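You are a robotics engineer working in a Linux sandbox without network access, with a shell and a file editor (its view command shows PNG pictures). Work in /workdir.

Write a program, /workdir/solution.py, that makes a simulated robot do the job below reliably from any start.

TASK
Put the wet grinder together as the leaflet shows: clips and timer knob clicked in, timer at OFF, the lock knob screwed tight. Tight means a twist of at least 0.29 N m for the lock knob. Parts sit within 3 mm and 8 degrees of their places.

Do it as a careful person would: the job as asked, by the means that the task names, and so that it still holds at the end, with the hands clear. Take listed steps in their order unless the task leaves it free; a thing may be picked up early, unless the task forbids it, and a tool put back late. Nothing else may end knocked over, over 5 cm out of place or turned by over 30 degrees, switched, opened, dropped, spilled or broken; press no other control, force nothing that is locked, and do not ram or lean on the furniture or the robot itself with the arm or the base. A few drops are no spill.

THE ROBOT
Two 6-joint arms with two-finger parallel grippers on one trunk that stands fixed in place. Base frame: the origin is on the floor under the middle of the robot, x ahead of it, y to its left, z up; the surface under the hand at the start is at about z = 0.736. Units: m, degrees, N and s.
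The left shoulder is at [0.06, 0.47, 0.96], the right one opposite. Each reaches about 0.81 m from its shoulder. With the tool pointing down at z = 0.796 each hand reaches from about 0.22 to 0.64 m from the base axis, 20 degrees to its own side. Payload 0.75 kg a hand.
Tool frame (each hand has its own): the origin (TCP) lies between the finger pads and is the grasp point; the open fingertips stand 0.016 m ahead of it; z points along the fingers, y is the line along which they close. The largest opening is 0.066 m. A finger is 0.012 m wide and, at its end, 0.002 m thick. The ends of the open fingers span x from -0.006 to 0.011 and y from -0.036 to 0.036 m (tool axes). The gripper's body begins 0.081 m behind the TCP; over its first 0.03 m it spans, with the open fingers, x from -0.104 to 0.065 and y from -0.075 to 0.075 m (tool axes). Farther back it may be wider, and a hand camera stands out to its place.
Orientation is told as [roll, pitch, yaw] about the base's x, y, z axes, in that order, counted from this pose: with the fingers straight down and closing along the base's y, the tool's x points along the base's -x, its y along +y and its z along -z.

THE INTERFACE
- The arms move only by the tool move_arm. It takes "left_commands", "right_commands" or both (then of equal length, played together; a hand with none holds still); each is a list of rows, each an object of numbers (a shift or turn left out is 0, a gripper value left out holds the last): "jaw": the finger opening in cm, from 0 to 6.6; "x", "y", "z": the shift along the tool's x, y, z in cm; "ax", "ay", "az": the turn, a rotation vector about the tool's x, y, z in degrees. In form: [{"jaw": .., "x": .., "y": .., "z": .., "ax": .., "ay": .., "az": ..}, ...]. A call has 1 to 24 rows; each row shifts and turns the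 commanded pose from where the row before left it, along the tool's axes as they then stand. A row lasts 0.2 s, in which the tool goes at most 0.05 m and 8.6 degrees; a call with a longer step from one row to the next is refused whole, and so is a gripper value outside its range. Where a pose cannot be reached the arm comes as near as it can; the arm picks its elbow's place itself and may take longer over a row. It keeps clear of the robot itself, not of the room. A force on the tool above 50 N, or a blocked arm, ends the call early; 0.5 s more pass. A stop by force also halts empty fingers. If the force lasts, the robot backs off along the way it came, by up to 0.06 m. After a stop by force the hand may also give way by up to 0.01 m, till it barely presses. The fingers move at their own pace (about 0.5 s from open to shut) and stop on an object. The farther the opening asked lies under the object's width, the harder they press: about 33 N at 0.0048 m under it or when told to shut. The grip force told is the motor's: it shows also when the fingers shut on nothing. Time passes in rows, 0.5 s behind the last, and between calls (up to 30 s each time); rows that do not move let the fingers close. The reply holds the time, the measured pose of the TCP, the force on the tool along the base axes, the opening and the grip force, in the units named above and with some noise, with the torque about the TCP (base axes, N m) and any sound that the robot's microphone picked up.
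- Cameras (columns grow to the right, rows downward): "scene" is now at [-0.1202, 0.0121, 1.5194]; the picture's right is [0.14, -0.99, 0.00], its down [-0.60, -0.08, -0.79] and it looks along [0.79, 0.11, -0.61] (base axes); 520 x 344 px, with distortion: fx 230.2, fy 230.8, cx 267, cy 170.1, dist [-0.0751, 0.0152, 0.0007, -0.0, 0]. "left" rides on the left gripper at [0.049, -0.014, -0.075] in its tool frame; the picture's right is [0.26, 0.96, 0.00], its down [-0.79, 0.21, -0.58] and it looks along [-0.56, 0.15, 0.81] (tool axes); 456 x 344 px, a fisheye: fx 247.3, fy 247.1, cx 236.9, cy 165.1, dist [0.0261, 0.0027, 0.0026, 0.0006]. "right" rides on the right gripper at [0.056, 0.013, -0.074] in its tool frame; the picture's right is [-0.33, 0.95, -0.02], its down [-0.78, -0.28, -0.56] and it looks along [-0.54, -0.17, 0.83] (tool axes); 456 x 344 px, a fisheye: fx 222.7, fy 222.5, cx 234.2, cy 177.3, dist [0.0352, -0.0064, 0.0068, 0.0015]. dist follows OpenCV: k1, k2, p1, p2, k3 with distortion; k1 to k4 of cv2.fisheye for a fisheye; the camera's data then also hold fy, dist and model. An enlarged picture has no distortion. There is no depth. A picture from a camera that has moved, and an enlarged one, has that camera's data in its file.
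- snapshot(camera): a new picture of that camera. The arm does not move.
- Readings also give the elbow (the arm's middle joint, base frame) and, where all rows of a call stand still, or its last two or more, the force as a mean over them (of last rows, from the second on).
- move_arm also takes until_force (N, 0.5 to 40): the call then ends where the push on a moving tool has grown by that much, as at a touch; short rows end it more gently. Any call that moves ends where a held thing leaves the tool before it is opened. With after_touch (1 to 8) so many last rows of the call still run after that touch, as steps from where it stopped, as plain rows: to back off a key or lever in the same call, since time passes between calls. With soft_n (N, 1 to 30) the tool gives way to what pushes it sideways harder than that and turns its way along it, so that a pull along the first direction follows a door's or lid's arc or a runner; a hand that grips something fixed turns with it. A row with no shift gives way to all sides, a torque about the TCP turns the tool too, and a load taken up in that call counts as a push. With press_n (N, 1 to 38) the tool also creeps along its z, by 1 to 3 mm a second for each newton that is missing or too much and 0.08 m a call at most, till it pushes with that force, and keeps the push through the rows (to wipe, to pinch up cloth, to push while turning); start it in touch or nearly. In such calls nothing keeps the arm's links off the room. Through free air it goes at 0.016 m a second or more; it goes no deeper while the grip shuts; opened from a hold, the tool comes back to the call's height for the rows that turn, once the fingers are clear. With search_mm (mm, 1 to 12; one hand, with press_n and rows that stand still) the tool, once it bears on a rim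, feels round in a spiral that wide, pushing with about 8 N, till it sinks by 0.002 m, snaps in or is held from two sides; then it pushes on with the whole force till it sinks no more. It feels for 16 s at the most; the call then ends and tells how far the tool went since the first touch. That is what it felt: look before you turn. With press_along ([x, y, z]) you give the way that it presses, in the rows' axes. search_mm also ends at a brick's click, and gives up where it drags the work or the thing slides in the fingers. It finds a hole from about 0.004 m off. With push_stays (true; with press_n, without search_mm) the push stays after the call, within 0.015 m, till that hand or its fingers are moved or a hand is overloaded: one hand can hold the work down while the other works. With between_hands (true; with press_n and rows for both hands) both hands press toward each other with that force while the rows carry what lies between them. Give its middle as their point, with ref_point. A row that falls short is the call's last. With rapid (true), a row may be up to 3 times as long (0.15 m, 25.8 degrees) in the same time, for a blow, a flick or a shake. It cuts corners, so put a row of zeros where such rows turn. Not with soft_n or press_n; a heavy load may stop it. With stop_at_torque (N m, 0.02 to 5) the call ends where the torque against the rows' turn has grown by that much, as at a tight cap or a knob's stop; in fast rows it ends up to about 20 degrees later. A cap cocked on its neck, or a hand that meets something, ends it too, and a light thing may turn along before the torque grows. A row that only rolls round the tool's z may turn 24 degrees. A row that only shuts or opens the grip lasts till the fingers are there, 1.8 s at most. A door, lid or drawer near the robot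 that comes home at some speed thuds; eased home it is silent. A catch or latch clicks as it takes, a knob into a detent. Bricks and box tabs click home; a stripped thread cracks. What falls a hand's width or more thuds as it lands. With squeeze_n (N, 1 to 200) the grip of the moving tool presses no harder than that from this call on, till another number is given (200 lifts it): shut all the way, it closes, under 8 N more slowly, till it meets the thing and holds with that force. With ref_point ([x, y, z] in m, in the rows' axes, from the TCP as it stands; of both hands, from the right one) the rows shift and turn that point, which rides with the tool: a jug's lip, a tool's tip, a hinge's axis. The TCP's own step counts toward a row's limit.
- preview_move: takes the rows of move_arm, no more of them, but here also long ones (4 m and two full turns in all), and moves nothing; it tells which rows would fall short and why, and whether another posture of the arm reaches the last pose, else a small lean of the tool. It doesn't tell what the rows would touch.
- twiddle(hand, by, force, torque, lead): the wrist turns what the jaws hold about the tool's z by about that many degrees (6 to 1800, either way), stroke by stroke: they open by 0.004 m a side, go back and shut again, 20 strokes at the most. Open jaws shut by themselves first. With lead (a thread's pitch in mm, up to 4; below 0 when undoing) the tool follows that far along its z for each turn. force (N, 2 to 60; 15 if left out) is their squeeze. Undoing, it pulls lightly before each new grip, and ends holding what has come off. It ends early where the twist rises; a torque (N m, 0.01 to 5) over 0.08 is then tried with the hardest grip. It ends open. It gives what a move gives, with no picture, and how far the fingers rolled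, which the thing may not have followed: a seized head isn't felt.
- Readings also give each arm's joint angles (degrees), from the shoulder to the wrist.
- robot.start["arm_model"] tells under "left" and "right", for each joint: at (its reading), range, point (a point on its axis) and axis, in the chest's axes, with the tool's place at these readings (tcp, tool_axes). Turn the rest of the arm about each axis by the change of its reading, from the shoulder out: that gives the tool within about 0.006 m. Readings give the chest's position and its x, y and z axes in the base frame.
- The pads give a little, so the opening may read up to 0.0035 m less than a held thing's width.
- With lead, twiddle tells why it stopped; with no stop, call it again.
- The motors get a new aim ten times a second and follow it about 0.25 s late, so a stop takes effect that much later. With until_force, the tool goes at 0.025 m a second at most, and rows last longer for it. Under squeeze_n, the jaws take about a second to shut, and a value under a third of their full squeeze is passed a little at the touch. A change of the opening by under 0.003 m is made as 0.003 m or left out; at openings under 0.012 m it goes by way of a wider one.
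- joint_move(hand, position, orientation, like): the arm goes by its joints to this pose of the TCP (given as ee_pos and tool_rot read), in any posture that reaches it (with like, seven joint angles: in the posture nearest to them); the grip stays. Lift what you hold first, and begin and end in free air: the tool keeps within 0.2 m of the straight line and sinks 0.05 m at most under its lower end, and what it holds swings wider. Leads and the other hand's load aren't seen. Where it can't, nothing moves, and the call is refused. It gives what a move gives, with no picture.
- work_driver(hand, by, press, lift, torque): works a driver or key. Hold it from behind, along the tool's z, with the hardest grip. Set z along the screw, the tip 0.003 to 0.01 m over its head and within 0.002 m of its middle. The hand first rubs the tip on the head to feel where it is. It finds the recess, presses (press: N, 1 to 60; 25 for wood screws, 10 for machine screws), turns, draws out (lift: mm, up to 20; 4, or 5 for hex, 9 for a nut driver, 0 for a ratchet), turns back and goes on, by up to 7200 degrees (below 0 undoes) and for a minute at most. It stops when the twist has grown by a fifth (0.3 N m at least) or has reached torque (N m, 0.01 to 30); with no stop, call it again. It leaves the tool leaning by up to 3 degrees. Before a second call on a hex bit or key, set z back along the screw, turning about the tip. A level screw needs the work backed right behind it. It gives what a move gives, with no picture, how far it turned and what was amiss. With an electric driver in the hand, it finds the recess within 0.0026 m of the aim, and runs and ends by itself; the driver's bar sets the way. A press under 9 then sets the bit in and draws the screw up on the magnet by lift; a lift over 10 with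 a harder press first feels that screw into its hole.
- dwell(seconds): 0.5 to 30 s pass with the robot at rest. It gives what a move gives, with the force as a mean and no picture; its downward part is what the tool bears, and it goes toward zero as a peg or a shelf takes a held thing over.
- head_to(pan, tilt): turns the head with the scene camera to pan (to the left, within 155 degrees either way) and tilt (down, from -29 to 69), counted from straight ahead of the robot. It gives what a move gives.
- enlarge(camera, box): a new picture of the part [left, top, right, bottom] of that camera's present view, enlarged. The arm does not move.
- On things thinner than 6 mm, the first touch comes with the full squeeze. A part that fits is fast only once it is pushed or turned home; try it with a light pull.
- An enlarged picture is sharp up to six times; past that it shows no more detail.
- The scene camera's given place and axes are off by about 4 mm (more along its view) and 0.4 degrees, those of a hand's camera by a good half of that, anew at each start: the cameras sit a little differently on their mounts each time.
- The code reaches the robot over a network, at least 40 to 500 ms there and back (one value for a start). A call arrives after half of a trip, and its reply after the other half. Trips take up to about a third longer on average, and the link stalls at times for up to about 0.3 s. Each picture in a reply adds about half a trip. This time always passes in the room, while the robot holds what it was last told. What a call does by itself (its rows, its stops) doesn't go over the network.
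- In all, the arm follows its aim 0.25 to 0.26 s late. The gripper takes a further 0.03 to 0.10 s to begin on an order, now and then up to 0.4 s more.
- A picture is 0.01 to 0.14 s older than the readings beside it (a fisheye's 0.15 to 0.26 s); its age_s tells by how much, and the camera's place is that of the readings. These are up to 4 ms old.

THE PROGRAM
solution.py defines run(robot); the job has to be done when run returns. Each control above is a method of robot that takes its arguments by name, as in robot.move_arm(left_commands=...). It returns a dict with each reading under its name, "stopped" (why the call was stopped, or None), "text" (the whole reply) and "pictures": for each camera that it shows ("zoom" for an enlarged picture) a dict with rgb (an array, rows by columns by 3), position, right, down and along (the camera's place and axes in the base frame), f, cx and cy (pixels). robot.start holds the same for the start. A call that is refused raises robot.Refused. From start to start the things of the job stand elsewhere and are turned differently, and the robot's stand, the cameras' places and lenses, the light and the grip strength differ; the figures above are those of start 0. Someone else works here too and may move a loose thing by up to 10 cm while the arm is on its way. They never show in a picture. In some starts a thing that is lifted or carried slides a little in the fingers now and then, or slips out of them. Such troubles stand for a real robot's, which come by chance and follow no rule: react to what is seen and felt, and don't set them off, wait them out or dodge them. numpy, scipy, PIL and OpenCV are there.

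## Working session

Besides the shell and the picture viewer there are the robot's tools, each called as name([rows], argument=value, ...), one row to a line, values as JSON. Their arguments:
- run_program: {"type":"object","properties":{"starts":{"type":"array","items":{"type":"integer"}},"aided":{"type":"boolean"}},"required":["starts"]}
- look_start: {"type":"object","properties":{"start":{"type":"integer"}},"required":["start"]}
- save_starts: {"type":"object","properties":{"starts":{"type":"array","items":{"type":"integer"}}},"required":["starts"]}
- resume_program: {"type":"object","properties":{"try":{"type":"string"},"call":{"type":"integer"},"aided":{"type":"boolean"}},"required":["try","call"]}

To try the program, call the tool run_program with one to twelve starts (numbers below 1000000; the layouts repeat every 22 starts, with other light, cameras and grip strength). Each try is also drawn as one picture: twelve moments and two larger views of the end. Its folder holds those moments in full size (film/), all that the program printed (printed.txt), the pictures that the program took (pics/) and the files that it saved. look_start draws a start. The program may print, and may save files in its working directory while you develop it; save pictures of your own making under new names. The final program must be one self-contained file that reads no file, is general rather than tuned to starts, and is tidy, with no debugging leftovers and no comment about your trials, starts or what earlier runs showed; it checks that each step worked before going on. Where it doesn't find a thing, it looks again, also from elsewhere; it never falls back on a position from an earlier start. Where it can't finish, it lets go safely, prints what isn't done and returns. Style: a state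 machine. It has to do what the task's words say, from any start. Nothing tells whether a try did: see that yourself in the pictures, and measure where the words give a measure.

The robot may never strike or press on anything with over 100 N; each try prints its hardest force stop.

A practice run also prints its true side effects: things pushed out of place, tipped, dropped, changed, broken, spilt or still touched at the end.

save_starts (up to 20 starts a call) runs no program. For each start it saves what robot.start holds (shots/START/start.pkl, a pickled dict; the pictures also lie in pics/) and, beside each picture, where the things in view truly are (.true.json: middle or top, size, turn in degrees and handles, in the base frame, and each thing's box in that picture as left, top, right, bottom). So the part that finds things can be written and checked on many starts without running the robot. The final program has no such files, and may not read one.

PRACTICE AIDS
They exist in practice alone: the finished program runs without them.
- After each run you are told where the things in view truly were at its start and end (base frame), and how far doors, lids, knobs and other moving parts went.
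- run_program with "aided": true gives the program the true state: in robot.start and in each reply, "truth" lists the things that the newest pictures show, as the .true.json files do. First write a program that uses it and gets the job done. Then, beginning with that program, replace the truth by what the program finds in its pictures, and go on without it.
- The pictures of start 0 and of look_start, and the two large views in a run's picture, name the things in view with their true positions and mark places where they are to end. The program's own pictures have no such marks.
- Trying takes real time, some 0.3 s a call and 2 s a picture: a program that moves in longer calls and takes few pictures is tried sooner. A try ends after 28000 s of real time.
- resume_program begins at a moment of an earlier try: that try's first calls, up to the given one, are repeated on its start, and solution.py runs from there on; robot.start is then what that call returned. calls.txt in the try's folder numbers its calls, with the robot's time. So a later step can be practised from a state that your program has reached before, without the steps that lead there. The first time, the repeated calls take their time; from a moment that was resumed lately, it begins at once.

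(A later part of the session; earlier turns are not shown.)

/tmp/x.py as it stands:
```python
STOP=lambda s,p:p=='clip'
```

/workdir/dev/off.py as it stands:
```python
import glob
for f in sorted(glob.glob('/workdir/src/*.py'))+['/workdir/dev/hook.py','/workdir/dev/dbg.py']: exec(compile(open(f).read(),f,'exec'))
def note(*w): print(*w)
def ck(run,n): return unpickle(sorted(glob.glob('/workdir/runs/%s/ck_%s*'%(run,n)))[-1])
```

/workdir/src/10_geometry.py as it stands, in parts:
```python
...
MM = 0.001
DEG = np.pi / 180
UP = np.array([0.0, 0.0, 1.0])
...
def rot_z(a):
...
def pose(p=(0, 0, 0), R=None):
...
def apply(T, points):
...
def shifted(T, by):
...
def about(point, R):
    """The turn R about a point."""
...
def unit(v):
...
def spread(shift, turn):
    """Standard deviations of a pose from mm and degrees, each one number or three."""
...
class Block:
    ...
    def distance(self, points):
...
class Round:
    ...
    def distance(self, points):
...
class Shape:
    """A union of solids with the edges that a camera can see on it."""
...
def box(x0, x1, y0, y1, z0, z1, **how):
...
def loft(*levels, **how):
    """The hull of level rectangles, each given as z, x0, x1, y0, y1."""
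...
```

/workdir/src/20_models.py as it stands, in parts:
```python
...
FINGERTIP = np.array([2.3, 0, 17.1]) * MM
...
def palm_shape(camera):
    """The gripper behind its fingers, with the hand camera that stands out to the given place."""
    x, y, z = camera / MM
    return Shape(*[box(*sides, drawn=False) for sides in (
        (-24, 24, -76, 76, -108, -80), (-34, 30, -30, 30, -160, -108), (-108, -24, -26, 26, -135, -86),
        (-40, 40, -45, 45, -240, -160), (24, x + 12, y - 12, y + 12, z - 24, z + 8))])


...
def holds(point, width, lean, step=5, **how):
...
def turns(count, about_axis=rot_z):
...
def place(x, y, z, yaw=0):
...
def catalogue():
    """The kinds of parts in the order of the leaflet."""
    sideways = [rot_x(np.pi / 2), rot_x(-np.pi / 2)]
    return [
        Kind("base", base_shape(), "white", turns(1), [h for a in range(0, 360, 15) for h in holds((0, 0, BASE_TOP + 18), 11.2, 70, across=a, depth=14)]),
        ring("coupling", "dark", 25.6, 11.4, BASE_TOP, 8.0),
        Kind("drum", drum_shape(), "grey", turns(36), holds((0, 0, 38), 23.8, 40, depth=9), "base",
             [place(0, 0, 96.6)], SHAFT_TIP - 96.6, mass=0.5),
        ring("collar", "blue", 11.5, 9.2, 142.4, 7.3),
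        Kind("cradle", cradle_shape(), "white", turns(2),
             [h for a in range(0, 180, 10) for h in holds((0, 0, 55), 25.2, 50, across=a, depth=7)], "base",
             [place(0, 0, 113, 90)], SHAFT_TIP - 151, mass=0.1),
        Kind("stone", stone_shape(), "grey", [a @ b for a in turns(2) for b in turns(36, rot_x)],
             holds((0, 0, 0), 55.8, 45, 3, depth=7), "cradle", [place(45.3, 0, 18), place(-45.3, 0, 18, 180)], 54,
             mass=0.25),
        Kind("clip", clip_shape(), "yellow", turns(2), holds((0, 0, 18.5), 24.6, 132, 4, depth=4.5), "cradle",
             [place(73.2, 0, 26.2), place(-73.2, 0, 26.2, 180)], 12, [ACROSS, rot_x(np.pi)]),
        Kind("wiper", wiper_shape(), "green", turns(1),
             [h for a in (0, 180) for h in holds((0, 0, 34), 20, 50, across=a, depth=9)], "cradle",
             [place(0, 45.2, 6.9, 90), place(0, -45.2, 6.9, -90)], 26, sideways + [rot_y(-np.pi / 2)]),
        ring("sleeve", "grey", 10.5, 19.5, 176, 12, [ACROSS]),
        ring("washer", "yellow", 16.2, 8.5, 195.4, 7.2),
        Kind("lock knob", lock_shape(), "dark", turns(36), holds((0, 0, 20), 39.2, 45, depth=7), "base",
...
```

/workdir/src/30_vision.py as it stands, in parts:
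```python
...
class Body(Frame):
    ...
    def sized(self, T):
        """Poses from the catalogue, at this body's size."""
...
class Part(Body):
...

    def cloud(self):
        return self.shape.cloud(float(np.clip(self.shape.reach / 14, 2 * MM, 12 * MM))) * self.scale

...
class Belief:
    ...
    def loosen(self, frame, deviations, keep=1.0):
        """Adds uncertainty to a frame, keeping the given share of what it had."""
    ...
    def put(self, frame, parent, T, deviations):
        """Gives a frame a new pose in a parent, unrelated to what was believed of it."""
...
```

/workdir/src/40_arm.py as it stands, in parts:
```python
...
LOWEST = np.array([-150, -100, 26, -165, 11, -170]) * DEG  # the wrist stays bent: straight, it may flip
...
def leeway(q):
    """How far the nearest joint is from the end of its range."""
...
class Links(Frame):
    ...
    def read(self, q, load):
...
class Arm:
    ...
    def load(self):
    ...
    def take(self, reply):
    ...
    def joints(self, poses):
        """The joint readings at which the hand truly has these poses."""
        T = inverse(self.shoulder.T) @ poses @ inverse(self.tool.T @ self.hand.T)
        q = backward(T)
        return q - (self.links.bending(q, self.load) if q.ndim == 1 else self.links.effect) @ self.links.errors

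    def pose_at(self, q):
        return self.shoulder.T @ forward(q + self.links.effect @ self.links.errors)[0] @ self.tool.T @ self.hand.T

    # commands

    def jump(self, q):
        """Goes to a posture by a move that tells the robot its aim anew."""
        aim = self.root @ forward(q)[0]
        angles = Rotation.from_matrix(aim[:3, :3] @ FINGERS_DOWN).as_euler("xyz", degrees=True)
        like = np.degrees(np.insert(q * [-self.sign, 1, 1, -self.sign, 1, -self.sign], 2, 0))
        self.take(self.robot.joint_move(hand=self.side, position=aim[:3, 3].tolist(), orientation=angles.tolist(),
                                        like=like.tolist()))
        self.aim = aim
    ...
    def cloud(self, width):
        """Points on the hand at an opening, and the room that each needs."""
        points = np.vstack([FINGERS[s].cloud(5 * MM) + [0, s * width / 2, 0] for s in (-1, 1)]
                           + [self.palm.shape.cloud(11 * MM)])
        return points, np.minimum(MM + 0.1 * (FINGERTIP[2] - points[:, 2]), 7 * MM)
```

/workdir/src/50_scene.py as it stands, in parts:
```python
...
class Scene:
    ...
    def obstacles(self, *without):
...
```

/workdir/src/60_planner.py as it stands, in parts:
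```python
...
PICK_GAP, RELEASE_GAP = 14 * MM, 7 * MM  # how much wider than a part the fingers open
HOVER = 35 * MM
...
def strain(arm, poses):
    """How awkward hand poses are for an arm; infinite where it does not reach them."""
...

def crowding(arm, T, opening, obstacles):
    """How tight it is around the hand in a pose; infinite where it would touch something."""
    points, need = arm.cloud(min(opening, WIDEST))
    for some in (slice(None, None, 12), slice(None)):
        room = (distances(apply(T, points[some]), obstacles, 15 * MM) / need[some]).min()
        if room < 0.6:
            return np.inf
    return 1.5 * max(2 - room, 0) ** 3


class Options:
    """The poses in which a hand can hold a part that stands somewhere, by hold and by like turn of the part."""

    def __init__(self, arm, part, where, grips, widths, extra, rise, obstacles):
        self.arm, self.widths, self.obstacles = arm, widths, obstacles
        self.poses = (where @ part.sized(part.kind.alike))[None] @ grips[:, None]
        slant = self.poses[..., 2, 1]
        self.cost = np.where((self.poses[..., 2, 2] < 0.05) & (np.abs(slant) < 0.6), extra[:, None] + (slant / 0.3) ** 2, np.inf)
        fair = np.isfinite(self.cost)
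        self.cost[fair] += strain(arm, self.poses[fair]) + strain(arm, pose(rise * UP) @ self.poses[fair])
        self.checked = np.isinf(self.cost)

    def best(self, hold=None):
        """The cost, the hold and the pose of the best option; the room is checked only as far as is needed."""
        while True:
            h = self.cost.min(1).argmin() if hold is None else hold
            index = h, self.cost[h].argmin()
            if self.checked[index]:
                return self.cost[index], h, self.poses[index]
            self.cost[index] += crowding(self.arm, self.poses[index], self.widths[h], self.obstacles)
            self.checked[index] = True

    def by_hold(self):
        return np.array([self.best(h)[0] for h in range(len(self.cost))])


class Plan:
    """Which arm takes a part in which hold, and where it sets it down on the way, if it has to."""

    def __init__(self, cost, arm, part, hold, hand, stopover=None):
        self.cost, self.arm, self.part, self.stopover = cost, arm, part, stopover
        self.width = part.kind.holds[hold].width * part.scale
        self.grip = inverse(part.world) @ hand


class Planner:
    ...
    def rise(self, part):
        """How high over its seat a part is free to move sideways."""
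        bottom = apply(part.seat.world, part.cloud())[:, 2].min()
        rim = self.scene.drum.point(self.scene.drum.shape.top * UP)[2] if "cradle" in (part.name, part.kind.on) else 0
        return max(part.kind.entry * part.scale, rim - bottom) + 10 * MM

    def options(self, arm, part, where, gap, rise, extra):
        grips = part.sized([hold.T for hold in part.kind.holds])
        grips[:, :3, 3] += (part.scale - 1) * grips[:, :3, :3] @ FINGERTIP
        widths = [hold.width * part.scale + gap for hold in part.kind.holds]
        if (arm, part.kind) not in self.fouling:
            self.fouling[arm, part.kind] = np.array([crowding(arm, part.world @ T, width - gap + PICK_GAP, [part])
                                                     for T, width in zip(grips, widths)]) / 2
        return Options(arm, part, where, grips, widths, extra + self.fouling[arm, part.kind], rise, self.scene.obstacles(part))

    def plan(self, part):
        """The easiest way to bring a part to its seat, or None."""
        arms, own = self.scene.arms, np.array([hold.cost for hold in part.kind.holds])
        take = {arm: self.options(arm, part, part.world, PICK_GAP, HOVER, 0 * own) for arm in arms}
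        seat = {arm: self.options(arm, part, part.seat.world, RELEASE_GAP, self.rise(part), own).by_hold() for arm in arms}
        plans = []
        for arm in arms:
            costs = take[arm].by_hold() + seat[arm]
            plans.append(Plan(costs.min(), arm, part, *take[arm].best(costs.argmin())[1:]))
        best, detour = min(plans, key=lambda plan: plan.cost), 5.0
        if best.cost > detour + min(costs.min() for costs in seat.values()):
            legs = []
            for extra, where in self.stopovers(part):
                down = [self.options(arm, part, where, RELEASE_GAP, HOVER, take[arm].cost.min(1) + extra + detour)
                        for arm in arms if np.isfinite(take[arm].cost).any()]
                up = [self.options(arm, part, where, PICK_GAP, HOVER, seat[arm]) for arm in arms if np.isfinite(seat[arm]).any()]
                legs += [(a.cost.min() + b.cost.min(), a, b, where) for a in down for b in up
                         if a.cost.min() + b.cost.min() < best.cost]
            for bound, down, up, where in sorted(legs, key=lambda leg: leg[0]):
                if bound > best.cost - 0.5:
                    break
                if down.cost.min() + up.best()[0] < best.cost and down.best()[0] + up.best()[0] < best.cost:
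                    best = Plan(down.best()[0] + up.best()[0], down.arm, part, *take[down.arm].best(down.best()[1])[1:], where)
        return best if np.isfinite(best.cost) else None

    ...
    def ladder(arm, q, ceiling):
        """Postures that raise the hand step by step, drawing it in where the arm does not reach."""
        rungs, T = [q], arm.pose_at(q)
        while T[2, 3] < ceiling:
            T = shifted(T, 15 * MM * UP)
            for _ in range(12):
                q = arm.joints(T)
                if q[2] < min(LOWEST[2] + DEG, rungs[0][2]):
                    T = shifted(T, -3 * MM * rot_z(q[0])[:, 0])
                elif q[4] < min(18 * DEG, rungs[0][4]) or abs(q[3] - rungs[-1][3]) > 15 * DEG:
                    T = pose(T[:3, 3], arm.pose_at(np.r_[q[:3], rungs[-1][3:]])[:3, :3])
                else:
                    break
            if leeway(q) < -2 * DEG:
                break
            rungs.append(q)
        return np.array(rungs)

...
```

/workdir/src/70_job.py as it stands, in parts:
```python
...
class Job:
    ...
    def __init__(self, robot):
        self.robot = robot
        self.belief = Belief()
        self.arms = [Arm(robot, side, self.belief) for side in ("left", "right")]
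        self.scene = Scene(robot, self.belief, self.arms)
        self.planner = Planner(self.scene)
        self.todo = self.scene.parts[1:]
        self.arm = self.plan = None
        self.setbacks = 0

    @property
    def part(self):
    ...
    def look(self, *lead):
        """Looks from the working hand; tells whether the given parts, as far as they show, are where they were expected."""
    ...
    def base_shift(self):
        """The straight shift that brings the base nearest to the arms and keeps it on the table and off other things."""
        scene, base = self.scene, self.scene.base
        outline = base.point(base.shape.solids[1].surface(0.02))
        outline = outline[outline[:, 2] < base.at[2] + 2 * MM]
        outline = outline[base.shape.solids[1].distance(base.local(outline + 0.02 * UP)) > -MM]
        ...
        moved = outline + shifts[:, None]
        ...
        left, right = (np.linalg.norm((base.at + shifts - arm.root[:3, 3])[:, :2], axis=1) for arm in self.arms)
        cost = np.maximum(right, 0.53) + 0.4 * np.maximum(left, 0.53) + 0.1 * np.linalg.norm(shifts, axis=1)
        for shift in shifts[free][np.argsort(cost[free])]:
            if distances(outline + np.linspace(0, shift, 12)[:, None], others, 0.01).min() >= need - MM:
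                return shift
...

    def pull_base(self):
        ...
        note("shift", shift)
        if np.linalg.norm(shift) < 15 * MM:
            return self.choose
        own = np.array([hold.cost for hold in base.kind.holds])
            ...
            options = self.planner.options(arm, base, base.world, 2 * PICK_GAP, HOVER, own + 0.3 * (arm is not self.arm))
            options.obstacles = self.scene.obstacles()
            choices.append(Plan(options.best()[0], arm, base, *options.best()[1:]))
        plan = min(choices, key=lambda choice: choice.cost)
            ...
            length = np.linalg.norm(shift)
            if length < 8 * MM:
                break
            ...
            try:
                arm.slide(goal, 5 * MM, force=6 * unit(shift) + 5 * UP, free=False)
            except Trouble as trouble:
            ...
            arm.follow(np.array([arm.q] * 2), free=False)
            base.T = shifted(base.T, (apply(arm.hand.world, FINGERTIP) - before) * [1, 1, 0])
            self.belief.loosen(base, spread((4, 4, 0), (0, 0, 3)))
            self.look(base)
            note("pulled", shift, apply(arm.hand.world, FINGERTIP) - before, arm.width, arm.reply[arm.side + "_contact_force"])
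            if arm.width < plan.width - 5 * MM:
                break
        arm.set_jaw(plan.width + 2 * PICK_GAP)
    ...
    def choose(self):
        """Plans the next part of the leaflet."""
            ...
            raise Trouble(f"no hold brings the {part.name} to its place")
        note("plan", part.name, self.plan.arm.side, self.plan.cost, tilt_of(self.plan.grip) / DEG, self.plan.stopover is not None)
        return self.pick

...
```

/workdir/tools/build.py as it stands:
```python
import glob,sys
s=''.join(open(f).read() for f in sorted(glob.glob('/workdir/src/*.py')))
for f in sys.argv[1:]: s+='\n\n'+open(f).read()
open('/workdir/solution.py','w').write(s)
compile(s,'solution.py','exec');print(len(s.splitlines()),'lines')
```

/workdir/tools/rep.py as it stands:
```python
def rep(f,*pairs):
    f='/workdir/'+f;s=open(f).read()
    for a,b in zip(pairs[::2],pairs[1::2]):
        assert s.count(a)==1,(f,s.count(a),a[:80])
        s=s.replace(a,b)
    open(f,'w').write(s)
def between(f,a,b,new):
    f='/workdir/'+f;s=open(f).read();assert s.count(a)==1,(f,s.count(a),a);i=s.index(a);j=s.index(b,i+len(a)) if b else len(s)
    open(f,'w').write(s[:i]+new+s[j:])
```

run_program(starts=[11,9], aided=true)

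```text
start 11: the program ran to its end; ended at 118 s after 69 calls; force stops 0; side effects: none; picture: runs/018_start11/film.png
truly, at the start (base frame, m): grinder motor base middle [0.596, -0.011, 0.853], turned -83.0 degrees; drive coupling middle [0.359, -0.193, 0.76], turned 165.0 degrees; grinder drum middle [0.48, 0.319, 0.799], turned -44.0 degrees; seal collar middle [0.349, -0.269, 0.759], turned 68.0 degrees; roller cradle middle [0.651, -0.256, 0.786], turned -149.0 degrees; roller stone middle [0.52, -0.213, 0.782], turned 90.0 degrees; batter wiper middle [0.603, -0.367, 0.776], turned -175.0 degrees; roller stone middle [0.519, -0.306, 0.782], turned 90.0 degrees; batter wiper middle [0.516, -0.383, 0.776], turned -80.0 degrees; thrust washer middle [0.374, -0.339, 0.759], turned -29.0 degrees; drum cover middle [0.725, 0.28, 0.767], turned -136.0 degrees; axle clip middle [0.45, -0.187, 0.759], turned 94.0 degrees; axle clip middle [0.416, -0.228, 0.759], turned 102.0 degrees; lock knob middle [0.354, -0.398, 0.768], turned -10.0 degrees; timer knob middle [0.431, -0.374, 0.766], turned 67.0 degrees; parts board middle [0.518, -0.302, 0.752], turned -90.0 degrees
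truly, at the end (base frame, m): grinder motor base middle [0.484, -0.027, 0.853], turned -87.0 degrees; drive coupling middle [0.505, -0.025, 0.832], turned 60.0 degrees; grinder drum middle [0.48, 0.319, 0.799], turned -44.0 degrees; seal collar middle [0.349, -0.269, 0.759], turned 68.0 degrees; roller cradle middle [0.651, -0.256, 0.786], turned -149.0 degrees; roller stone middle [0.52, -0.213, 0.782], turned 90.0 degrees; batter wiper middle [0.603, -0.367, 0.776], turned -175.0 degrees; roller stone middle [0.519, -0.306, 0.782], turned 90.0 degrees; batter wiper middle [0.516, -0.383, 0.776], turned -80.0 degrees; pressure sleeve middle [0.614, 0.384, 0.765], turned 67.0 degrees; thrust washer middle [0.374, -0.339, 0.759], turned -29.0 degrees; drum cover middle [0.725, 0.28, 0.767], turned -136.0 degrees; axle clip middle [0.45, -0.187, 0.759], turned 94.0 degrees; axle clip middle [0.416, -0.228, 0.759], turned 102.0 degrees; lock knob middle [0.354, -0.398, 0.768], turned -10.0 degrees; timer knob middle [0.431, -0.374, 0.766], turned 67.0 degrees
no hold brings the drum to its place
no hold brings the drum to its place
no hold brings the drum to its place
left: ['drum']

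start 9: the program ran to its end; ended at 103 s after 64 calls; force stops 0; side effects: none; picture: runs/018_start9/film.png
truly, at the start (base frame, m): grinder motor base middle [0.464, -0.025, 0.851], turned -105.0 degrees; drive coupling middle [0.319, -0.24, 0.756], turned 156.0 degrees; grinder drum middle [0.374, 0.299, 0.795], turned -61.0 degrees; seal collar middle [0.306, -0.312, 0.755], turned 138.0 degrees; roller cradle middle [0.594, -0.287, 0.783], turned 132.0 degrees; roller stone middle [0.469, -0.258, 0.778], turned 94.0 degrees; batter wiper middle [0.614, -0.399, 0.772], turned 120.0 degrees; roller stone middle [0.475, -0.333, 0.779], turned 80.0 degrees; batter wiper middle [0.425, -0.375, 0.772], turned 2.0 degrees; thrust washer middle [0.301, -0.396, 0.755], turned -64.0 degrees; drum cover middle [0.64, 0.259, 0.763], turned -22.0 degrees; axle clip middle [0.368, -0.277, 0.762], turned 25.0 degrees; axle clip middle [0.404, -0.306, 0.762], turned 40.0 degrees; lock knob middle [0.331, -0.439, 0.765], turned 145.0 degrees; timer knob middle [0.365, -0.399, 0.763], turned -122.0 degrees; parts board middle [0.474, -0.347, 0.747], turned -86.0 degrees
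truly, at the end (base frame, m): grinder motor base middle [0.435, -0.044, 0.851], turned -105.0 degrees; drive coupling middle [0.456, -0.049, 0.83], turned 1.0 degrees; grinder drum middle [0.374, 0.299, 0.795], turned -61.0 degrees; seal collar middle [0.306, -0.312, 0.755], turned 138.0 degrees; roller cradle middle [0.594, -0.287, 0.783], turned 132.0 degrees; roller stone middle [0.469, -0.258, 0.778], turned 94.0 degrees; batter wiper middle [0.614, -0.399, 0.772], turned 120.0 degrees; roller stone middle [0.475, -0.333, 0.779], turned 80.0 degrees; batter wiper middle [0.425, -0.375, 0.772], turned 2.0 degrees; thrust washer middle [0.301, -0.396, 0.755], turned -64.0 degrees; drum cover middle [0.64, 0.259, 0.763], turned -22.0 degrees; axle clip middle [0.368, -0.277, 0.762], turned 25.0 degrees; axle clip middle [0.404, -0.306, 0.762], turned 40.0 degrees; lock knob middle [0.331, -0.439, 0.765], turned 145.0 degrees; timer knob middle [0.365, -0.399, 0.763], turned -122.0 degrees; parts board middle [0.474, -0.347, 0.747], turned -86.0 degrees
no hold brings the drum to its place
no hold brings the drum to its place
no hold brings the drum to its place
left: ['drum']
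```

```bash
cd /workdir && cat > /tmp/a.py <<'EOF'
exec(open('dev/off.py').read())
for r in ('018_start11','018_start9'):
    J=ck(r,'0*choose_drum');P=J.planner;part=J.part;print(J.scene.base.at, part.at)
    own=np.array([h.cost for h in part.kind.holds])
    for arm in J.arms:
        print(arm.side,arm.camera.T[:3,3],np.linalg.norm((J.scene.base.at-arm.root[:3,3])[:2]));print('foul',P.fouling[arm,part.kind].round(1))
        print('take',P.options(arm,part,part.world,PICK_GAP,HOVER,0*own).by_hold().round(1))
        P.fouling[arm,part.kind]=0*own
        print('seat',P.options(arm,part,part.seat.world,RELEASE_GAP,P.rise(part),0*own).by_hold().round(1))
EOF
python /tmp/a.py; grep -h "pulled" runs/018*/log.txt
```

```text
[ 0.504 -0.026  0.742] [0.479 0.318 0.755]
left [ 0.04  -0.014 -0.068] 0.665570742631062
foul [inf inf 0.9 0.  0.  0.  0.  0.  0.  0.  0.  0.  0.  0.8 inf inf inf]
take [inf inf 0.9 0.  0.  0.  0.  0.  0.  0.  0.  0.  0.1 0.9 inf inf inf]
seat [1.1 2.6 inf inf inf inf inf inf inf inf inf inf inf inf inf 0.3 0.1]
right [ 0.055  0.011 -0.076] 0.628374043930778
foul [inf inf 0.9 0.  0.  0.  0.  0.  0.  0.  0.  1.7 inf inf inf inf inf]
take [inf inf inf inf inf inf inf inf inf inf inf inf inf inf inf inf inf]
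seat [0.4 0.7 1.2 4.2 inf inf inf inf inf inf inf inf inf 1.1 0.7 0.3 0.1]
[ 0.456 -0.05   0.738] [0.379 0.296 0.75 ]
left [ 0.043 -0.01  -0.069] 0.6540470849867995
foul [inf inf 1.7 0.3 0.  0.  0.  0.  0.  0.  0.  0.  0.  inf inf inf inf]
take [inf inf 1.7 0.3 0.  0.  0.  0.  0.  0.  0.  0.  0.2 inf inf inf inf]
seat [1.2 inf inf inf inf inf inf inf inf inf inf inf inf inf 1.  0.3 0.1]
right [ 0.053  0.01  -0.078] 0.5774264071318144
foul [inf inf 1.7 0.3 0.  0.  0.  0.  0.  0.  0.  0.  0.7 inf inf inf inf]
take [inf inf inf inf inf inf inf inf inf inf inf inf inf inf inf inf inf]
seat [0.8 3.4 inf inf inf inf 3.7 inf inf inf 2.4 0.8 1.  0.8 0.6 0.3 0.2]
39 62s pulled [-0.11, -0.01, 0.0] [-0.062, -0.013, -0.0] 0.011 [-4.7, -8.1, 1.5]
42 68s pulled [-0.05, -0.0, 0.0] [-0.043, -0.004, -0.001] 0.011 [-7.9, -9.0, -0.1]
45 73s pulled [-0.01, -0.0, 0.0] [-0.007, -0.001, -0.0] 0.011 [-1.0, 0.9, 0.6]
38 57s pulled [-0.07, -0.02, 0.0] [-0.067, -0.014, 0.001] 0.0 [-4.4, -9.3, 0.9]
```

View /workdir/runs/017_start11/film.png

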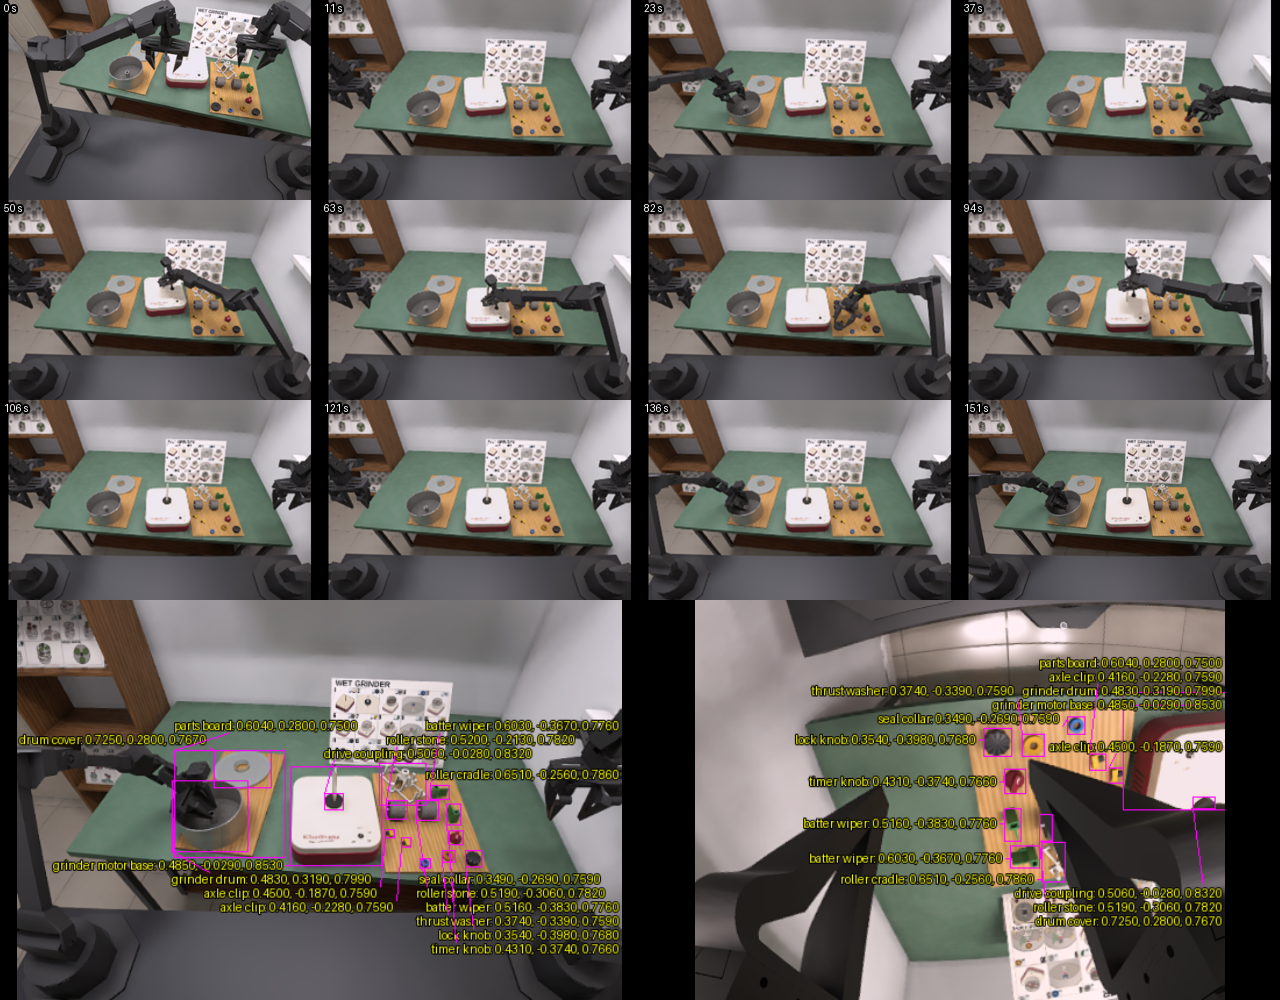

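```bash
cd /workdir && ls shots shots/0 shots/0/pics; python - <<'EOF'
import json,glob,numpy as np
for s in range(12):
    T={}
    for f in glob.glob(f'shots/{s}/pics/*.true.json'):
        d=json.load(open(f)); d=d if isinstance(d,list) else d.get('things',d)
        for t in d: T[(t['name'],round(t.get('centre',[0,0])[1],2))]=t
    if s==0: print([t for t in T.values() if t['name'] in('grinder drum','grinder motor base')])
    print(s,[(n[:7]+n[-2:],np.round(t['centre'][:2],3).tolist(),np.round(t['size'][:2],2).tolist() if 'board' in n else '',round(t.get('turn',t.get('yaw',0)))) for (n,_),t in sorted(T.items()) if n in('grinder motor base','parts board','grinder drum')])
EOF
```

```text
shots:
0
1
10
11
2
3
4
5
6
7
8
9

shots/0:
pics
start.pkl

shots/0/pics:
000_left.json
000_left.png
000_left.true.json
000_right.json
000_right.png
000_right.true.json
000_scene.json
000_scene.png
000_scene.true.json
[{'name': 'grinder motor base', 'centre': [0.596, 0.03, 0.845], 'size': [0.242, 0.275, 0.218], 'yaw': -89.0, 'tilt': 0, 'foot_top_z': [0.736, 0.954], 'box': [113, 135, 237, 291]}, {'name': 'grinder drum', 'centre': [0.5, 0.331, 0.791], 'size': [0.191, 0.191, 0.089], 'yaw': 11.0, 'tilt': 0, 'foot_top_z': [0.746, 0.835], 'box': [274, 137, 377, 239]}]
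0 [('grinderum', [0.5, 0.331], '', 11), ('grinderse', [0.596, 0.03], '', -89), ('parts brd', [0.558, -0.279], [0.29, 0.37], -93)]
1 [('grinderum', [0.405, 0.322], '', 167), ('grinderse', [0.552, 0.001], '', 101), ('parts brd', [0.572, -0.347], [0.3, 0.4], -76)]
2 [('grinderum', [0.37, 0.306], '', -174), ('grinderse', [0.48, 0.014], '', -76)]
3 [('grinderum', [0.415, 0.338], '', 175), ('grinderse', [0.494, 0.064], '', -95)]
4 [('grinderum', [0.396, 0.334], '', 142), ('grinderse', [0.493, 0.037], '', -83), ('parts brd', [0.525, -0.274], [0.31, 0.4], -80)]
5 [('grinderum', [0.365, 0.288], '', 142), ('grinderse', [0.476, 0.059], '', -82), ('parts brd', [0.497, -0.252], [0.32, 0.38], -83)]
6 [('grinderum', [0.37, 0.333], '', -3), ('grinderse', [0.469, 0.034], '', -97)]
7 [('grinderum', [0.397, 0.275], '', 10), ('grinderse', [0.574, 0.039], '', 86)]
8 [('grinderum', [0.321, 0.399], '', -99), ('grinderse', [0.497, 0.112], '', -98)]
9 [('grinderum', [0.374, 0.299], '', -61), ('grinderse', [0.464, -0.025], '', -105), ('parts brd', [0.474, -0.347], [0.28, 0.4], -86)]
10 [('grinderum', [0.417, 0.165], '', -160), ('grinderse', [0.532, -0.067], '', -90)]
11 [('grinderum', [0.48, 0.319], '', -44), ('grinderse', [0.596, -0.011], '', -83), ('parts brd', [0.518, -0.302], [0.28, 0.38], -90)]
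```

```bash
cd /workdir && cat > /tmp/e.py <<'EOF'
from rep import *
rep('src/20_models.py','''    return Shape(*[box(*sides, drawn=False) for sides in (
        (-24, 24, -76, 76, -108, -80), (-34, 30, -30, 30, -160, -108), (-108, -24, -26, 26, -135, -86),
        (-40, 40, -45, 45, -240, -160), (24, x + 12, y - 12, y + 12, z - 24, z + 8))])''',
'''    bracket = loft((-92, -106, -100, -24, 24), (-108, -114, -56, -24, 24), (-140, -114, -30, -24, 24), drawn=False)
    return Shape(bracket, *[box(*sides, drawn=False) for sides in (
        (-24, 24, -76, 76, -108, -80), (-60, 30, -30, 30, -160, -108), (-40, 40, -45, 45, -240, -160),
        (24, x + 12, y - 12, y + 12, z - 24, z + 8))])''',
'holds((0, 0, 38), 23.8, 40, depth=9)','holds((0, 0, 40), 23.8, 45, depth=9)')
rep('src/70_job.py','''+ 0.1 * np.linalg.norm(shifts, axis=1)
''','''+ 0.1 * np.linalg.norm(shifts, axis=1)
        cost += 2 * np.maximum(left, 0.66)
''','''            options.obstacles = self.scene.obstacles()
''','''            options.cost += 4 * (1 - (options.poses[..., :3, 1] @ unit(shift)) ** 2)
''','''        if np.linalg.norm(shift) < 15 * MM:
''','''        self.pulls += 1
        if np.linalg.norm(shift) < 15 * MM or self.pulls > 3:
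''','''        self.look(base)
        return self.choose
''','''        self.look(base)
        return self.pull_base
''','''        self.setbacks = 0

    @property''','''        self.setbacks = self.pulls = 0

    @property''','''            base.T = shifted(base.T, (apply(arm.hand.world, FINGERTIP) - before) * [1, 1, 0])
            self.belief.loosen(base, spread((4, 4, 0), (0, 0, 3)))
''','''            moved = (apply(arm.hand.world, FINGERTIP) - before) * [1, 1, 0]
            lost = arm.width < plan.width - 5 * MM
            base.T = shifted(base.T, moved / (1 + lost))
            self.belief.loosen(base, spread([4, 4, 0] + lost * np.abs(moved) / (3 * MM), (0, 0, 3)))
''','''            if arm.width < plan.width - 5 * MM:
                break''','''            if lost:
                break''')
EOF
PYTHONPATH=tools python /tmp/e.py && python tools/build.py dev/hook.py dev/dbg.py /tmp/x.py
```

```text
1913 lines
```

run_program(starts=[11,9], aided=true)

```text
start 11: the program ran to its end; ended at 105 s after 66 calls; force stops 0; side effects: none; picture: runs/019_start11/film.png
truly, at the start (base frame, m): grinder motor base middle [0.596, -0.011, 0.853], turned -83.0 degrees; drive coupling middle [0.359, -0.193, 0.76], turned 165.0 degrees; grinder drum middle [0.48, 0.319, 0.799], turned -44.0 degrees; seal collar middle [0.349, -0.269, 0.759], turned 68.0 degrees; roller cradle middle [0.651, -0.256, 0.786], turned -149.0 degrees; roller stone middle [0.52, -0.213, 0.782], turned 90.0 degrees; batter wiper middle [0.603, -0.367, 0.776], turned -175.0 degrees; roller stone middle [0.519, -0.306, 0.782], turned 90.0 degrees; batter wiper middle [0.516, -0.383, 0.776], turned -80.0 degrees; thrust washer middle [0.374, -0.339, 0.759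], turned -29.0 degrees; drum cover middle [0.725, 0.28, 0.767], turned -136.0 degrees; axle clip middle [0.45, -0.187, 0.759], turned 94.0 degrees; axle clip middle [0.416, -0.228, 0.759], turned 102.0 degrees; lock knob middle [0.354, -0.398, 0.768], turned -10.0 degrees; timer knob middle [0.431, -0.374, 0.766], turned 67.0 degrees; parts board middle [0.518, -0.302, 0.752], turned -90.0 degrees
truly, at the end (base frame, m): grinder motor base middle [0.492, -0.02, 0.853], turned -83.0 degrees; drive coupling middle [0.512, -0.018, 0.832], turned 103.0 degrees; grinder drum middle [0.48, 0.319, 0.799], turned -44.0 degrees; seal collar middle [0.349, -0.269, 0.759], turned 68.0 degrees; roller cradle middle [0.651, -0.256, 0.786], turned -149.0 degrees; roller stone middle [0.52, -0.213, 0.782], turned 90.0 degrees; batter wiper middle [0.603, -0.367, 0.776], turned -175.0 degrees; roller stone middle [0.519, -0.306, 0.782], turned 90.0 degrees; batter wiper middle [0.516, -0.383, 0.776], turned -80.0 degrees; pressure sleeve middle [0.614, 0.384, 0.765], turned 67.0 degrees; thrust washer middle [0.374, -0.339, 0.759], turned -29.0 degrees; drum cover middle [0.725, 0.28, 0.767], turned -136.0 degrees; axle clip middle [0.45, -0.187, 0.759], turned 94.0 degrees; axle clip middle [0.416, -0.228, 0.759], turned 102.0 degrees; lock knob middle [0.354, -0.398, 0.768], turned -10.0 degrees; timer knob middle [0.431, -0.374, 0.766], turned 67.0 degrees
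no hold brings the drum to its place
no hold brings the drum to its place
no hold brings the drum to its place
left: ['drum']

start 9: the program ran to its end; ended at 98 s after 71 calls; force stops 1, the hardest at 50 N; side effects: none; picture: runs/019_start9/film.png
truly, at the start (base frame, m): grinder motor base middle [0.464, -0.025, 0.851], turned -105.0 degrees; drive coupling middle [0.319, -0.24, 0.756], turned 156.0 degrees; grinder drum middle [0.374, 0.299, 0.795], turned -61.0 degrees; seal collar middle [0.306, -0.312, 0.755], turned 138.0 degrees; roller cradle middle [0.594, -0.287, 0.783], turned 132.0 degrees; roller stone middle [0.469, -0.258, 0.778], turned 94.0 degrees; batter wiper middle [0.614, -0.399, 0.772], turned 120.0 degrees; roller stone middle [0.475, -0.333, 0.779], turned 80.0 degrees; batter wiper middle [0.425, -0.375, 0.772], turned 2.0 degrees; thrust washer middle [0.301, -0.396, 0.755], turned -64.0 degrees; drum cover middle [0.64, 0.259, 0.763], turned -22.0 degrees; axle clip middle [0.368, -0.277, 0.762], turned 25.0 degrees; axle clip middle [0.404, -0.306, 0.762], turned 40.0 degrees; lock knob middle [0.331, -0.439, 0.765], turned 145.0 degrees; timer knob middle [0.365, -0.399, 0.763], turned -122.0 degrees; parts board middle [0.474, -0.347, 0.747], turned -86.0 degrees
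truly, at the end (base frame, m): grinder motor base middle [0.407, -0.056, 0.851], turned -108.0 degrees; drive coupling middle [0.428, -0.063, 0.83], turned 78.0 degrees; grinder drum middle [0.374, 0.299, 0.795], turned -61.0 degrees; seal collar middle [0.306, -0.312, 0.755], turned 138.0 degrees; roller cradle middle [0.594, -0.287, 0.783], turned 132.0 degrees; roller stone middle [0.469, -0.258, 0.779], turned 94.0 degrees; batter wiper middle [0.614, -0.399, 0.772], turned 120.0 degrees; roller stone middle [0.475, -0.333, 0.779], turned 80.0 degrees; batter wiper middle [0.425, -0.375, 0.772], turned 2.0 degrees; thrust washer middle [0.301, -0.396, 0.755], turned -64.0 degrees; drum cover middle [0.64, 0.259, 0.763], turned -22.0 degrees; axle clip middle [0.368, -0.277, 0.762], turned 25.0 degrees; axle clip middle [0.404, -0.306, 0.762], turned 40.0 degrees; lock knob middle [0.331, -0.44, 0.765], turned 145.0 degrees; timer knob middle [0.365, -0.399, 0.763], turned -122.0 degrees; parts board middle [0.474, -0.347, 0.747], turned -86.0 degrees
no hold brings the drum to its place
no hold brings the drum to its place
no hold brings the drum to its place
left: ['drum']
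```

```bash
cd /workdir && sed -i 's/018_/019_/g' /tmp/a.py && cat >> /tmp/a.py <<'EOF'
    arm=J.arms[0]
    for k in (1,2,16,17):
        h=part.kind.holds[k];pts,need=arm.cloud(h.width+PICK_GAP);d=part.shape.distance(apply(h.T,pts));i=(d/need).argmin();print(k,pts[i]/MM,d[i]/MM)
EOF
python /tmp/a.py; grep -h "pulled\|shift\|stopped" runs/019*/log.txt | cut -c1-150
```

```text
[ 0.511 -0.018  0.742] [0.478 0.317 0.755]
left [ 0.04  -0.014 -0.068] 0.664616186167068
foul [inf inf inf 0.2 0.  0.  0.  0.  0.  0.  0.  0.  0.  0.  0.8 inf inf inf inf]
take [inf inf inf 0.2 0.  0.  0.  0.  0.  0.  0.  0.  0.  0.1 1.  inf inf inf inf]
seat [0.5 0.8 1.9 inf inf inf inf inf inf inf inf inf inf inf inf inf 0.7 0.4 0.1]
right [ 0.055  0.011 -0.076] 0.6386392204464995
foul [inf inf inf 0.2 0.  0.  0.  0.  0.  0.  0.  0.  0.8 inf inf inf inf inf inf]
take [inf inf inf inf inf inf inf inf inf inf inf inf inf inf inf inf inf inf inf]
seat [0.3 0.4 0.6 1.1 3.5 inf inf inf inf inf inf inf inf inf inf 0.8 0.7 0.4 0.2]
1 [-31.  -43.6 -74.8] -0.6041742251078758
2 [-31.  -43.6 -74.8] 3.1574884568734833
16 [ 54.081  -4.317 -77.073] -1.0135529821117955
17 [ 54.081 -22.317 -69.073] -0.07603827593193058
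[ 0.43  -0.065  0.738] [0.379 0.297 0.749]
left [ 0.043 -0.01  -0.069] 0.6508620120423549
foul [inf inf inf 0.2 0.  0.  0.  0.  0.  0.  0.  0.  0.  0.  1.1 inf inf inf inf]
take [inf inf inf 0.2 0.  0.  0.  0.  0.  0.  0.  0.  0.  0.2 1.3 inf inf inf inf]
seat [0.5 0.8 inf inf inf inf inf inf inf inf inf inf inf inf inf 1.1 0.3 0.1 0.1]
right [ 0.053  0.01  -0.078] 0.5484565373644552
foul [inf inf inf 0.2 0.  0.  0.  0.  0.  0.  0.  0.  0.  0.4 inf inf inf inf inf]
take [inf inf inf inf inf inf inf inf inf inf inf inf inf inf inf inf inf inf inf]
seat [0.2 0.3 1.7 2.6 inf inf inf inf 2.6 inf 1.4 1.  1.1 0.8 0.9 0.8 0.3 0.2 0.2]
1 [-31.  -43.6 -74.8] -0.6041742251078758
2 [-31.  -43.6 -74.8] 3.1574884568734833
16 [ 51.749 -21.907 -74.44 ] -0.9169622665155114
17 [ 58.686 -21.907 -61.64 ] -1.3878175837501032
30 42s shift [-0.11, -0.005, 0.0]
39 59s pulled [-0.11, -0.005, 0.0] [-0.064, -0.007, -0.0] 0.011 [-9.7, -7.9, 1.0]
42 65s pulled [-0.045, -0.0, 0.0] [-0.04, -0.002, -0.0] 0.011 [-6.8, -1.7, -0.2]
45 69s shift [-0.005, 0.005, 0.0]
30 38s shift [-0.07, -0.02, 0.0]
35 49s the right arm was stopped: stopped in row 7 (right hand): the force on the tool passed its limit at 50 N (the readings are from after the stop)
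38 51s pulled [-0.07, -0.02, 0.0] [-0.011, -0.009, -0.0] 0.012 [-0.8, -0.5, 1.6]
41 56s pulled [-0.06, -0.01, 0.0] [-0.039, -0.02, -0.0] 0.012 [2.8, 0.5, 2.7]
44 60s pulled [-0.02, -0.0, 0.0] [-0.006, -0.004, 0.0] 0.012 [8.5, 4.0, 5.3]
47 63s pulled [-0.01, -0.0, 0.0] [-0.001, -0.001, 0.0] 0.012 [-2.5, -1.3, -0.9]
50 66s pulled [-0.01, -0.0, 0.0] [0.0, -0.0, 0.0] 0.012 [-8.5, -8.2, -1.4]
53 70s shift [-0.01, -0.0, 0.0]
```

```bash
cd /workdir && cat > /tmp/e.py <<'EOF'
from rep import *
rep('src/20_models.py','holds((0, 0, 40), 23.8, 45, depth=9)','holds((0, 0, 41), 23.8, 40, 2.5, depth=10)')
rep('src/60_planner.py','def crowding(arm, T, opening, obstacles):','def crowding(arm, T, opening, obstacles, most=7 * MM):',
'/ need[some]).min()','/ np.minimum(need[some], most)).min()',
'''width - gap + PICK_GAP, [part])
                                                     for T, width in zip(grips, widths)]) / 2''','''width - gap + PICK_GAP, [part], 2.5 * MM)
                                                     for T, width in zip(grips, widths)])''')
rep('src/40_arm.py','np.minimum(MM + 0.1 * (FINGERTIP[2] - points[:, 2]), 7 * MM)','MM + 0.1 * (FINGERTIP[2] - points[:, 2])')
rep('src/70_job.py','            if length < 8 * MM:','            if length < 12 * MM:','force=6 * unit(shift) + 5 * UP','force=10 * unit(shift) + 6 * UP')
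EOF
PYTHONPATH=tools python /tmp/e.py; cat > /tmp/a.py <<'EOF'
exec(open('dev/off.py').read())
for r in ('019_start11','019_start9'):
    J=ck(r,'0*choose_drum');P=J.planner;P.fouling={};print(J.scene.base.at)
    while J.todo:
        t=time.time();p=J.part
        if p.found:
            try: J.choose()
            except Trouble as e: print(e)
            print('     ',round(time.time()-t,1))
            J.belief.put(p,p.seat.parent,p.seat.T,spread(1,1))
        J.todo.pop(0)
EOF
python /tmp/a.py | paste - -
```

```text
[ 0.511 -0.018  0.742]	plan drum left 3.719623986749359 145.00000000000003 False
      0.1	plan collar right 1.2578296516441616 149.99999999999983 False
      0.6	plan cradle right 0.6461193317325798 150.00000000000006 False
      1.3	no hold brings the stone to its place
      0.5	no hold brings the stone to its place
      0.2	no hold brings the clip to its place
      0.3	no hold brings the clip to its place
      0.1	plan wiper right 6.761496978497254 160.00000000000003 True
      0.6	plan wiper right 3.4764528034835602 140.00000000000014 False
      0.1	plan washer right 0.9051839350794325 155.00000000000003 False
      0.6	plan lock knob right 2.475374513893077 150.0000000000002 False
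      0.1	plan cover left 3.0460979422845953 144.99999999999986 False
      0.5	plan timer knob right 0.5873352541336915 159.99999999999974 False
      0.4	[ 0.43  -0.065  0.738]
plan drum left 7.812444223105528 142.49999999999997 False	      0.9
plan collar right 0.6536230957651638 159.99999999999983 False	      1.1
plan cradle right 0.15958064571572192 174.99999999999898 False	      2.1
plan stone right 1.9761124336382734 174.0000000000005 False	      1.0
no hold brings the stone to its place	      0.5
plan clip right 0.1180984791052713 167.9999999999997 False	      0.3
plan clip right 1.1287744370977906 163.99999999999963 False	      0.2
plan wiper right 0.033432491781160645 179.99999680547154 False	      0.6
plan wiper right 1.2950895280902401 170.0000000000007 False	      0.1
plan washer right 0.30458656030707404 174.9999999999984 False	      0.6
plan lock knob right 3.709927786659315 149.99999999999997 False	      0.1
plan cover left 3.1282548588459664 129.99999999999991 False	      1.2
plan timer knob right 0.44058422154276883 165.00000000000048 False	      0.4
```

```bash
cd /workdir && cat > /tmp/e.py <<'EOF'
from rep import *
rep('src/20_models.py','''[a @ b for a in turns(2) for b in turns(36, rot_x)],
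             holds((0, 0, 0), 55.8, 45, 3, depth=7), "cradle", [place(45.3, 0, 18), place(-45.3, 0, 18, 180)], 54,
             mass=0.25),''','''[a @ b for a in turns(2) for b in turns(90, rot_x)],
             holds((0, 0, 0), 55.8, 24, 3, depth=7), "cradle", [place(45.3, 0, 20), place(-45.3, 0, 20, 180)], 29,
             mass=0.25),''')
rep('src/40_arm.py','''    # commands
''','''    def leaned(self, T):
        """The pose, leaned about the fingertips toward the shoulder as far as the arm's length demands."""
        tip = apply(T, FINGERTIP)
        lean = about(tip, cv2.Rodrigues(0.5 * DEG * unit(np.cross(tip - self.root[:3, 3], UP)))[0])
        for _ in range(60):
            if self.joints(T)[2] > LOWEST[2]:
                break
            T = lean @ T
        return T

    # commands
''')
between('src/60_planner.py','            T = shifted(T, 15 * MM * UP)\n','            if leeway(q) < -2','''            T = arm.leaned(shifted(T, 15 * MM * UP))
            for _ in range(12):
                q = arm.joints(T)
                if q[4] >= min(18 * DEG, rungs[0][4]) and abs(q[3] - rungs[-1][3]) < 15 * DEG:
                    break
                T = pose(T[:3, 3], arm.pose_at(np.r_[q[:3], rungs[-1][3:]])[:3, :3])
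''')
between('src/60_planner.py','class Options:','    def best(self','''class Options:
    """The poses in which a hand can hold a part that stands somewhere, by hold and by like turn of the part.

    With a hub, the place may first be spun about it to where the arm reaches it better.
    """

    def __init__(self, arm, part, where, grips, widths, extra, rise, obstacles, hub=None):
        self.arm, self.widths, self.obstacles = arm, widths, obstacles
        self.poses = (where @ part.sized(part.kind.alike))[None] @ grips[:, None]
        slant = self.poses[..., 2, 1]
        self.cost = np.where((self.poses[..., 2, 2] < 0.05) & (np.abs(slant) < 0.6), extra[:, None] + (slant / 0.3) ** 2, np.inf)
        fair = np.isfinite(self.cost)
        spins, costs = np.zeros(1) if hub is None else np.arange(-180, 180, 15) * DEG, []
        for spin in spins:
            poses = about(hub, rot_z(spin)) @ self.poses[fair] if spin else self.poses[fair]
            costs.append(bool(spin) + 0.5 * abs(spin) + strain(arm, poses) + strain(arm, pose(rise * UP) @ poses))
        self.spins = np.zeros(fair.shape)
        self.spins[fair] = spins[np.argmin(costs, axis=0)]
        self.cost[fair] += np.min(costs, axis=0)
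        self.checked = np.isinf(self.cost)

''')
rep('src/60_planner.py','''    def __init__(self, cost, arm, part, hold, hand, stopover=None):
        self.cost, self.arm, self.part, self.stopover = cost, arm, part, stopover
''','''    def __init__(self, cost, arm, part, hold, hand, stopover=None, spin=0.0):
        self.cost, self.arm, self.part, self.stopover, self.spin = cost, arm, part, stopover, spin
''','''"""Which arm takes a part in which hold, and where it sets it down on the way, if it has to."""''',
'''"""Which arm takes a part in which hold, where it sets it down on the way, and how far the cradle is spun for it."""''',
'def options(self, arm, part, where, gap, rise, extra):','def options(self, arm, part, where, gap, rise, extra, hub=None):',
'''        return Options(arm, part, where, grips, widths, extra + self.fouling[arm, part.kind], rise, self.scene.obstacles(part))''',
'''        return Options(arm, part, where, grips, widths, extra + self.fouling[arm, part.kind], rise,
                       self.scene.obstacles(part), hub)''',
'''        seat = {arm: self.options(arm, part, part.seat.world, RELEASE_GAP, self.rise(part), own).by_hold() for arm in arms}
        plans = []
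        for arm in arms:
            costs = take[arm].by_hold() + seat[arm]
            plans.append(Plan(costs.min(), arm, part, *take[arm].best(costs.argmin())[1:]))
''','''        hub = self.scene.base.at if part.kind.on == "cradle" else None
        seat, plans = {}, []
        for arm in arms:
            options = self.options(arm, part, part.seat.world, RELEASE_GAP, part.entry + 7 * MM, own, hub)
            seat[arm] = options.by_hold()
            costs = take[arm].by_hold() + seat[arm]
            h = costs.argmin()
            plans.append(Plan(costs[h], arm, part, *take[arm].best(h)[1:], spin=options.spins[h, options.cost[h].argmin()]))
''','max(part.kind.entry * part.scale, rim','max(part.entry, rim')
rep('src/30_vision.py','''    def cloud(self):
''','''    @property
    def entry(self):
        return self.kind.entry * self.scale

    def cloud(self):
''')
rep('src/70_job.py','self.plan.stopover is not None)\n        return self.pick','self.plan.stopover is not None, self.plan.spin / DEG)\n        return self.pick')
EOF
PYTHONPATH=tools python /tmp/e.py; cat > /tmp/a.py <<'EOF'
exec(open('dev/off.py').read())
def note(*w): print(*[round(x,1) if isinstance(x,float) else x for x in w],end=' ')
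for r in ('019_start11','019_start9'):
    J=ck(r,'0*choose_drum');P=J.planner;P.fouling={};print(J.scene.base.at)
    while J.todo:
        t=time.time();p=J.part
        if p.found:
            try:
                J.choose()
                if J.plan.stopover is not None:
                    print(J.plan.stopover[:3,3],end=' ');J.belief.put(p,None,J.plan.stopover,spread(1,1));J.choose()
                J.scene.cradle.T=J.scene.cradle.T@pose(R=rot_z(J.plan.spin))
            except Trouble as e: print(e,end='')
            print('     t',round(time.time()-t,1))
            J.belief.put(p,p.seat.parent,p.seat.T,spread(1,1))
        J.todo.pop(0)
EOF
cp /tmp/a.py dev/t2.py; python /tmp/a.py
```

```text
[ 0.511 -0.018  0.742]
plan drum left 3.7 145.0 False 0.0      t 0.2
plan collar right 1.2 150.0 False 0.0      t 0.7
plan cradle right 0.6 155.0 False 0.0      t 1.3
no hold brings the stone to its place     t 2.0
no hold brings the stone to its place     t 1.0
no hold brings the clip to its place     t 0.6
no hold brings the clip to its place     t 0.3
plan wiper right 2.3 170.0 False 15.0      t 0.3
plan wiper right 2.4 170.0 False -135.0      t 0.2
plan washer right 0.9 155.0 False 0.0      t 0.6
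plan lock knob right 2.5 150.0 False 0.0      t 0.1
plan cover left 3.0 145.0 False 0.0      t 0.5
plan timer knob right 0.6 160.0 False 0.0      t 0.4
[ 0.43  -0.065  0.738]
plan drum left 7.8 142.5 False 0.0      t 1.0
plan collar right 0.7 155.0 False 0.0      t 1.2
plan cradle right 0.1 175.0 False 0.0      t 2.4
plan stone right 1.5 174.0 False 0.0      t 2.8
plan stone right 2.1 174.0 False 0.0      t 1.4
plan clip right 0.1 168.0 False 0.0      t 0.6
plan clip right 1.0 164.0 False 0.0      t 0.3
plan wiper right 0.0 180.0 False 0.0      t 0.5
plan wiper right 0.7 180.0 False 0.0      t 0.3
plan washer right 0.3 180.0 False 0.0      t 0.6
plan lock knob right 3.7 150.0 False 0.0      t 0.1
plan cover left 3.1 130.0 False 0.0      t 1.3
plan timer knob right 0.4 165.0 False 0.0      t 0.4
```

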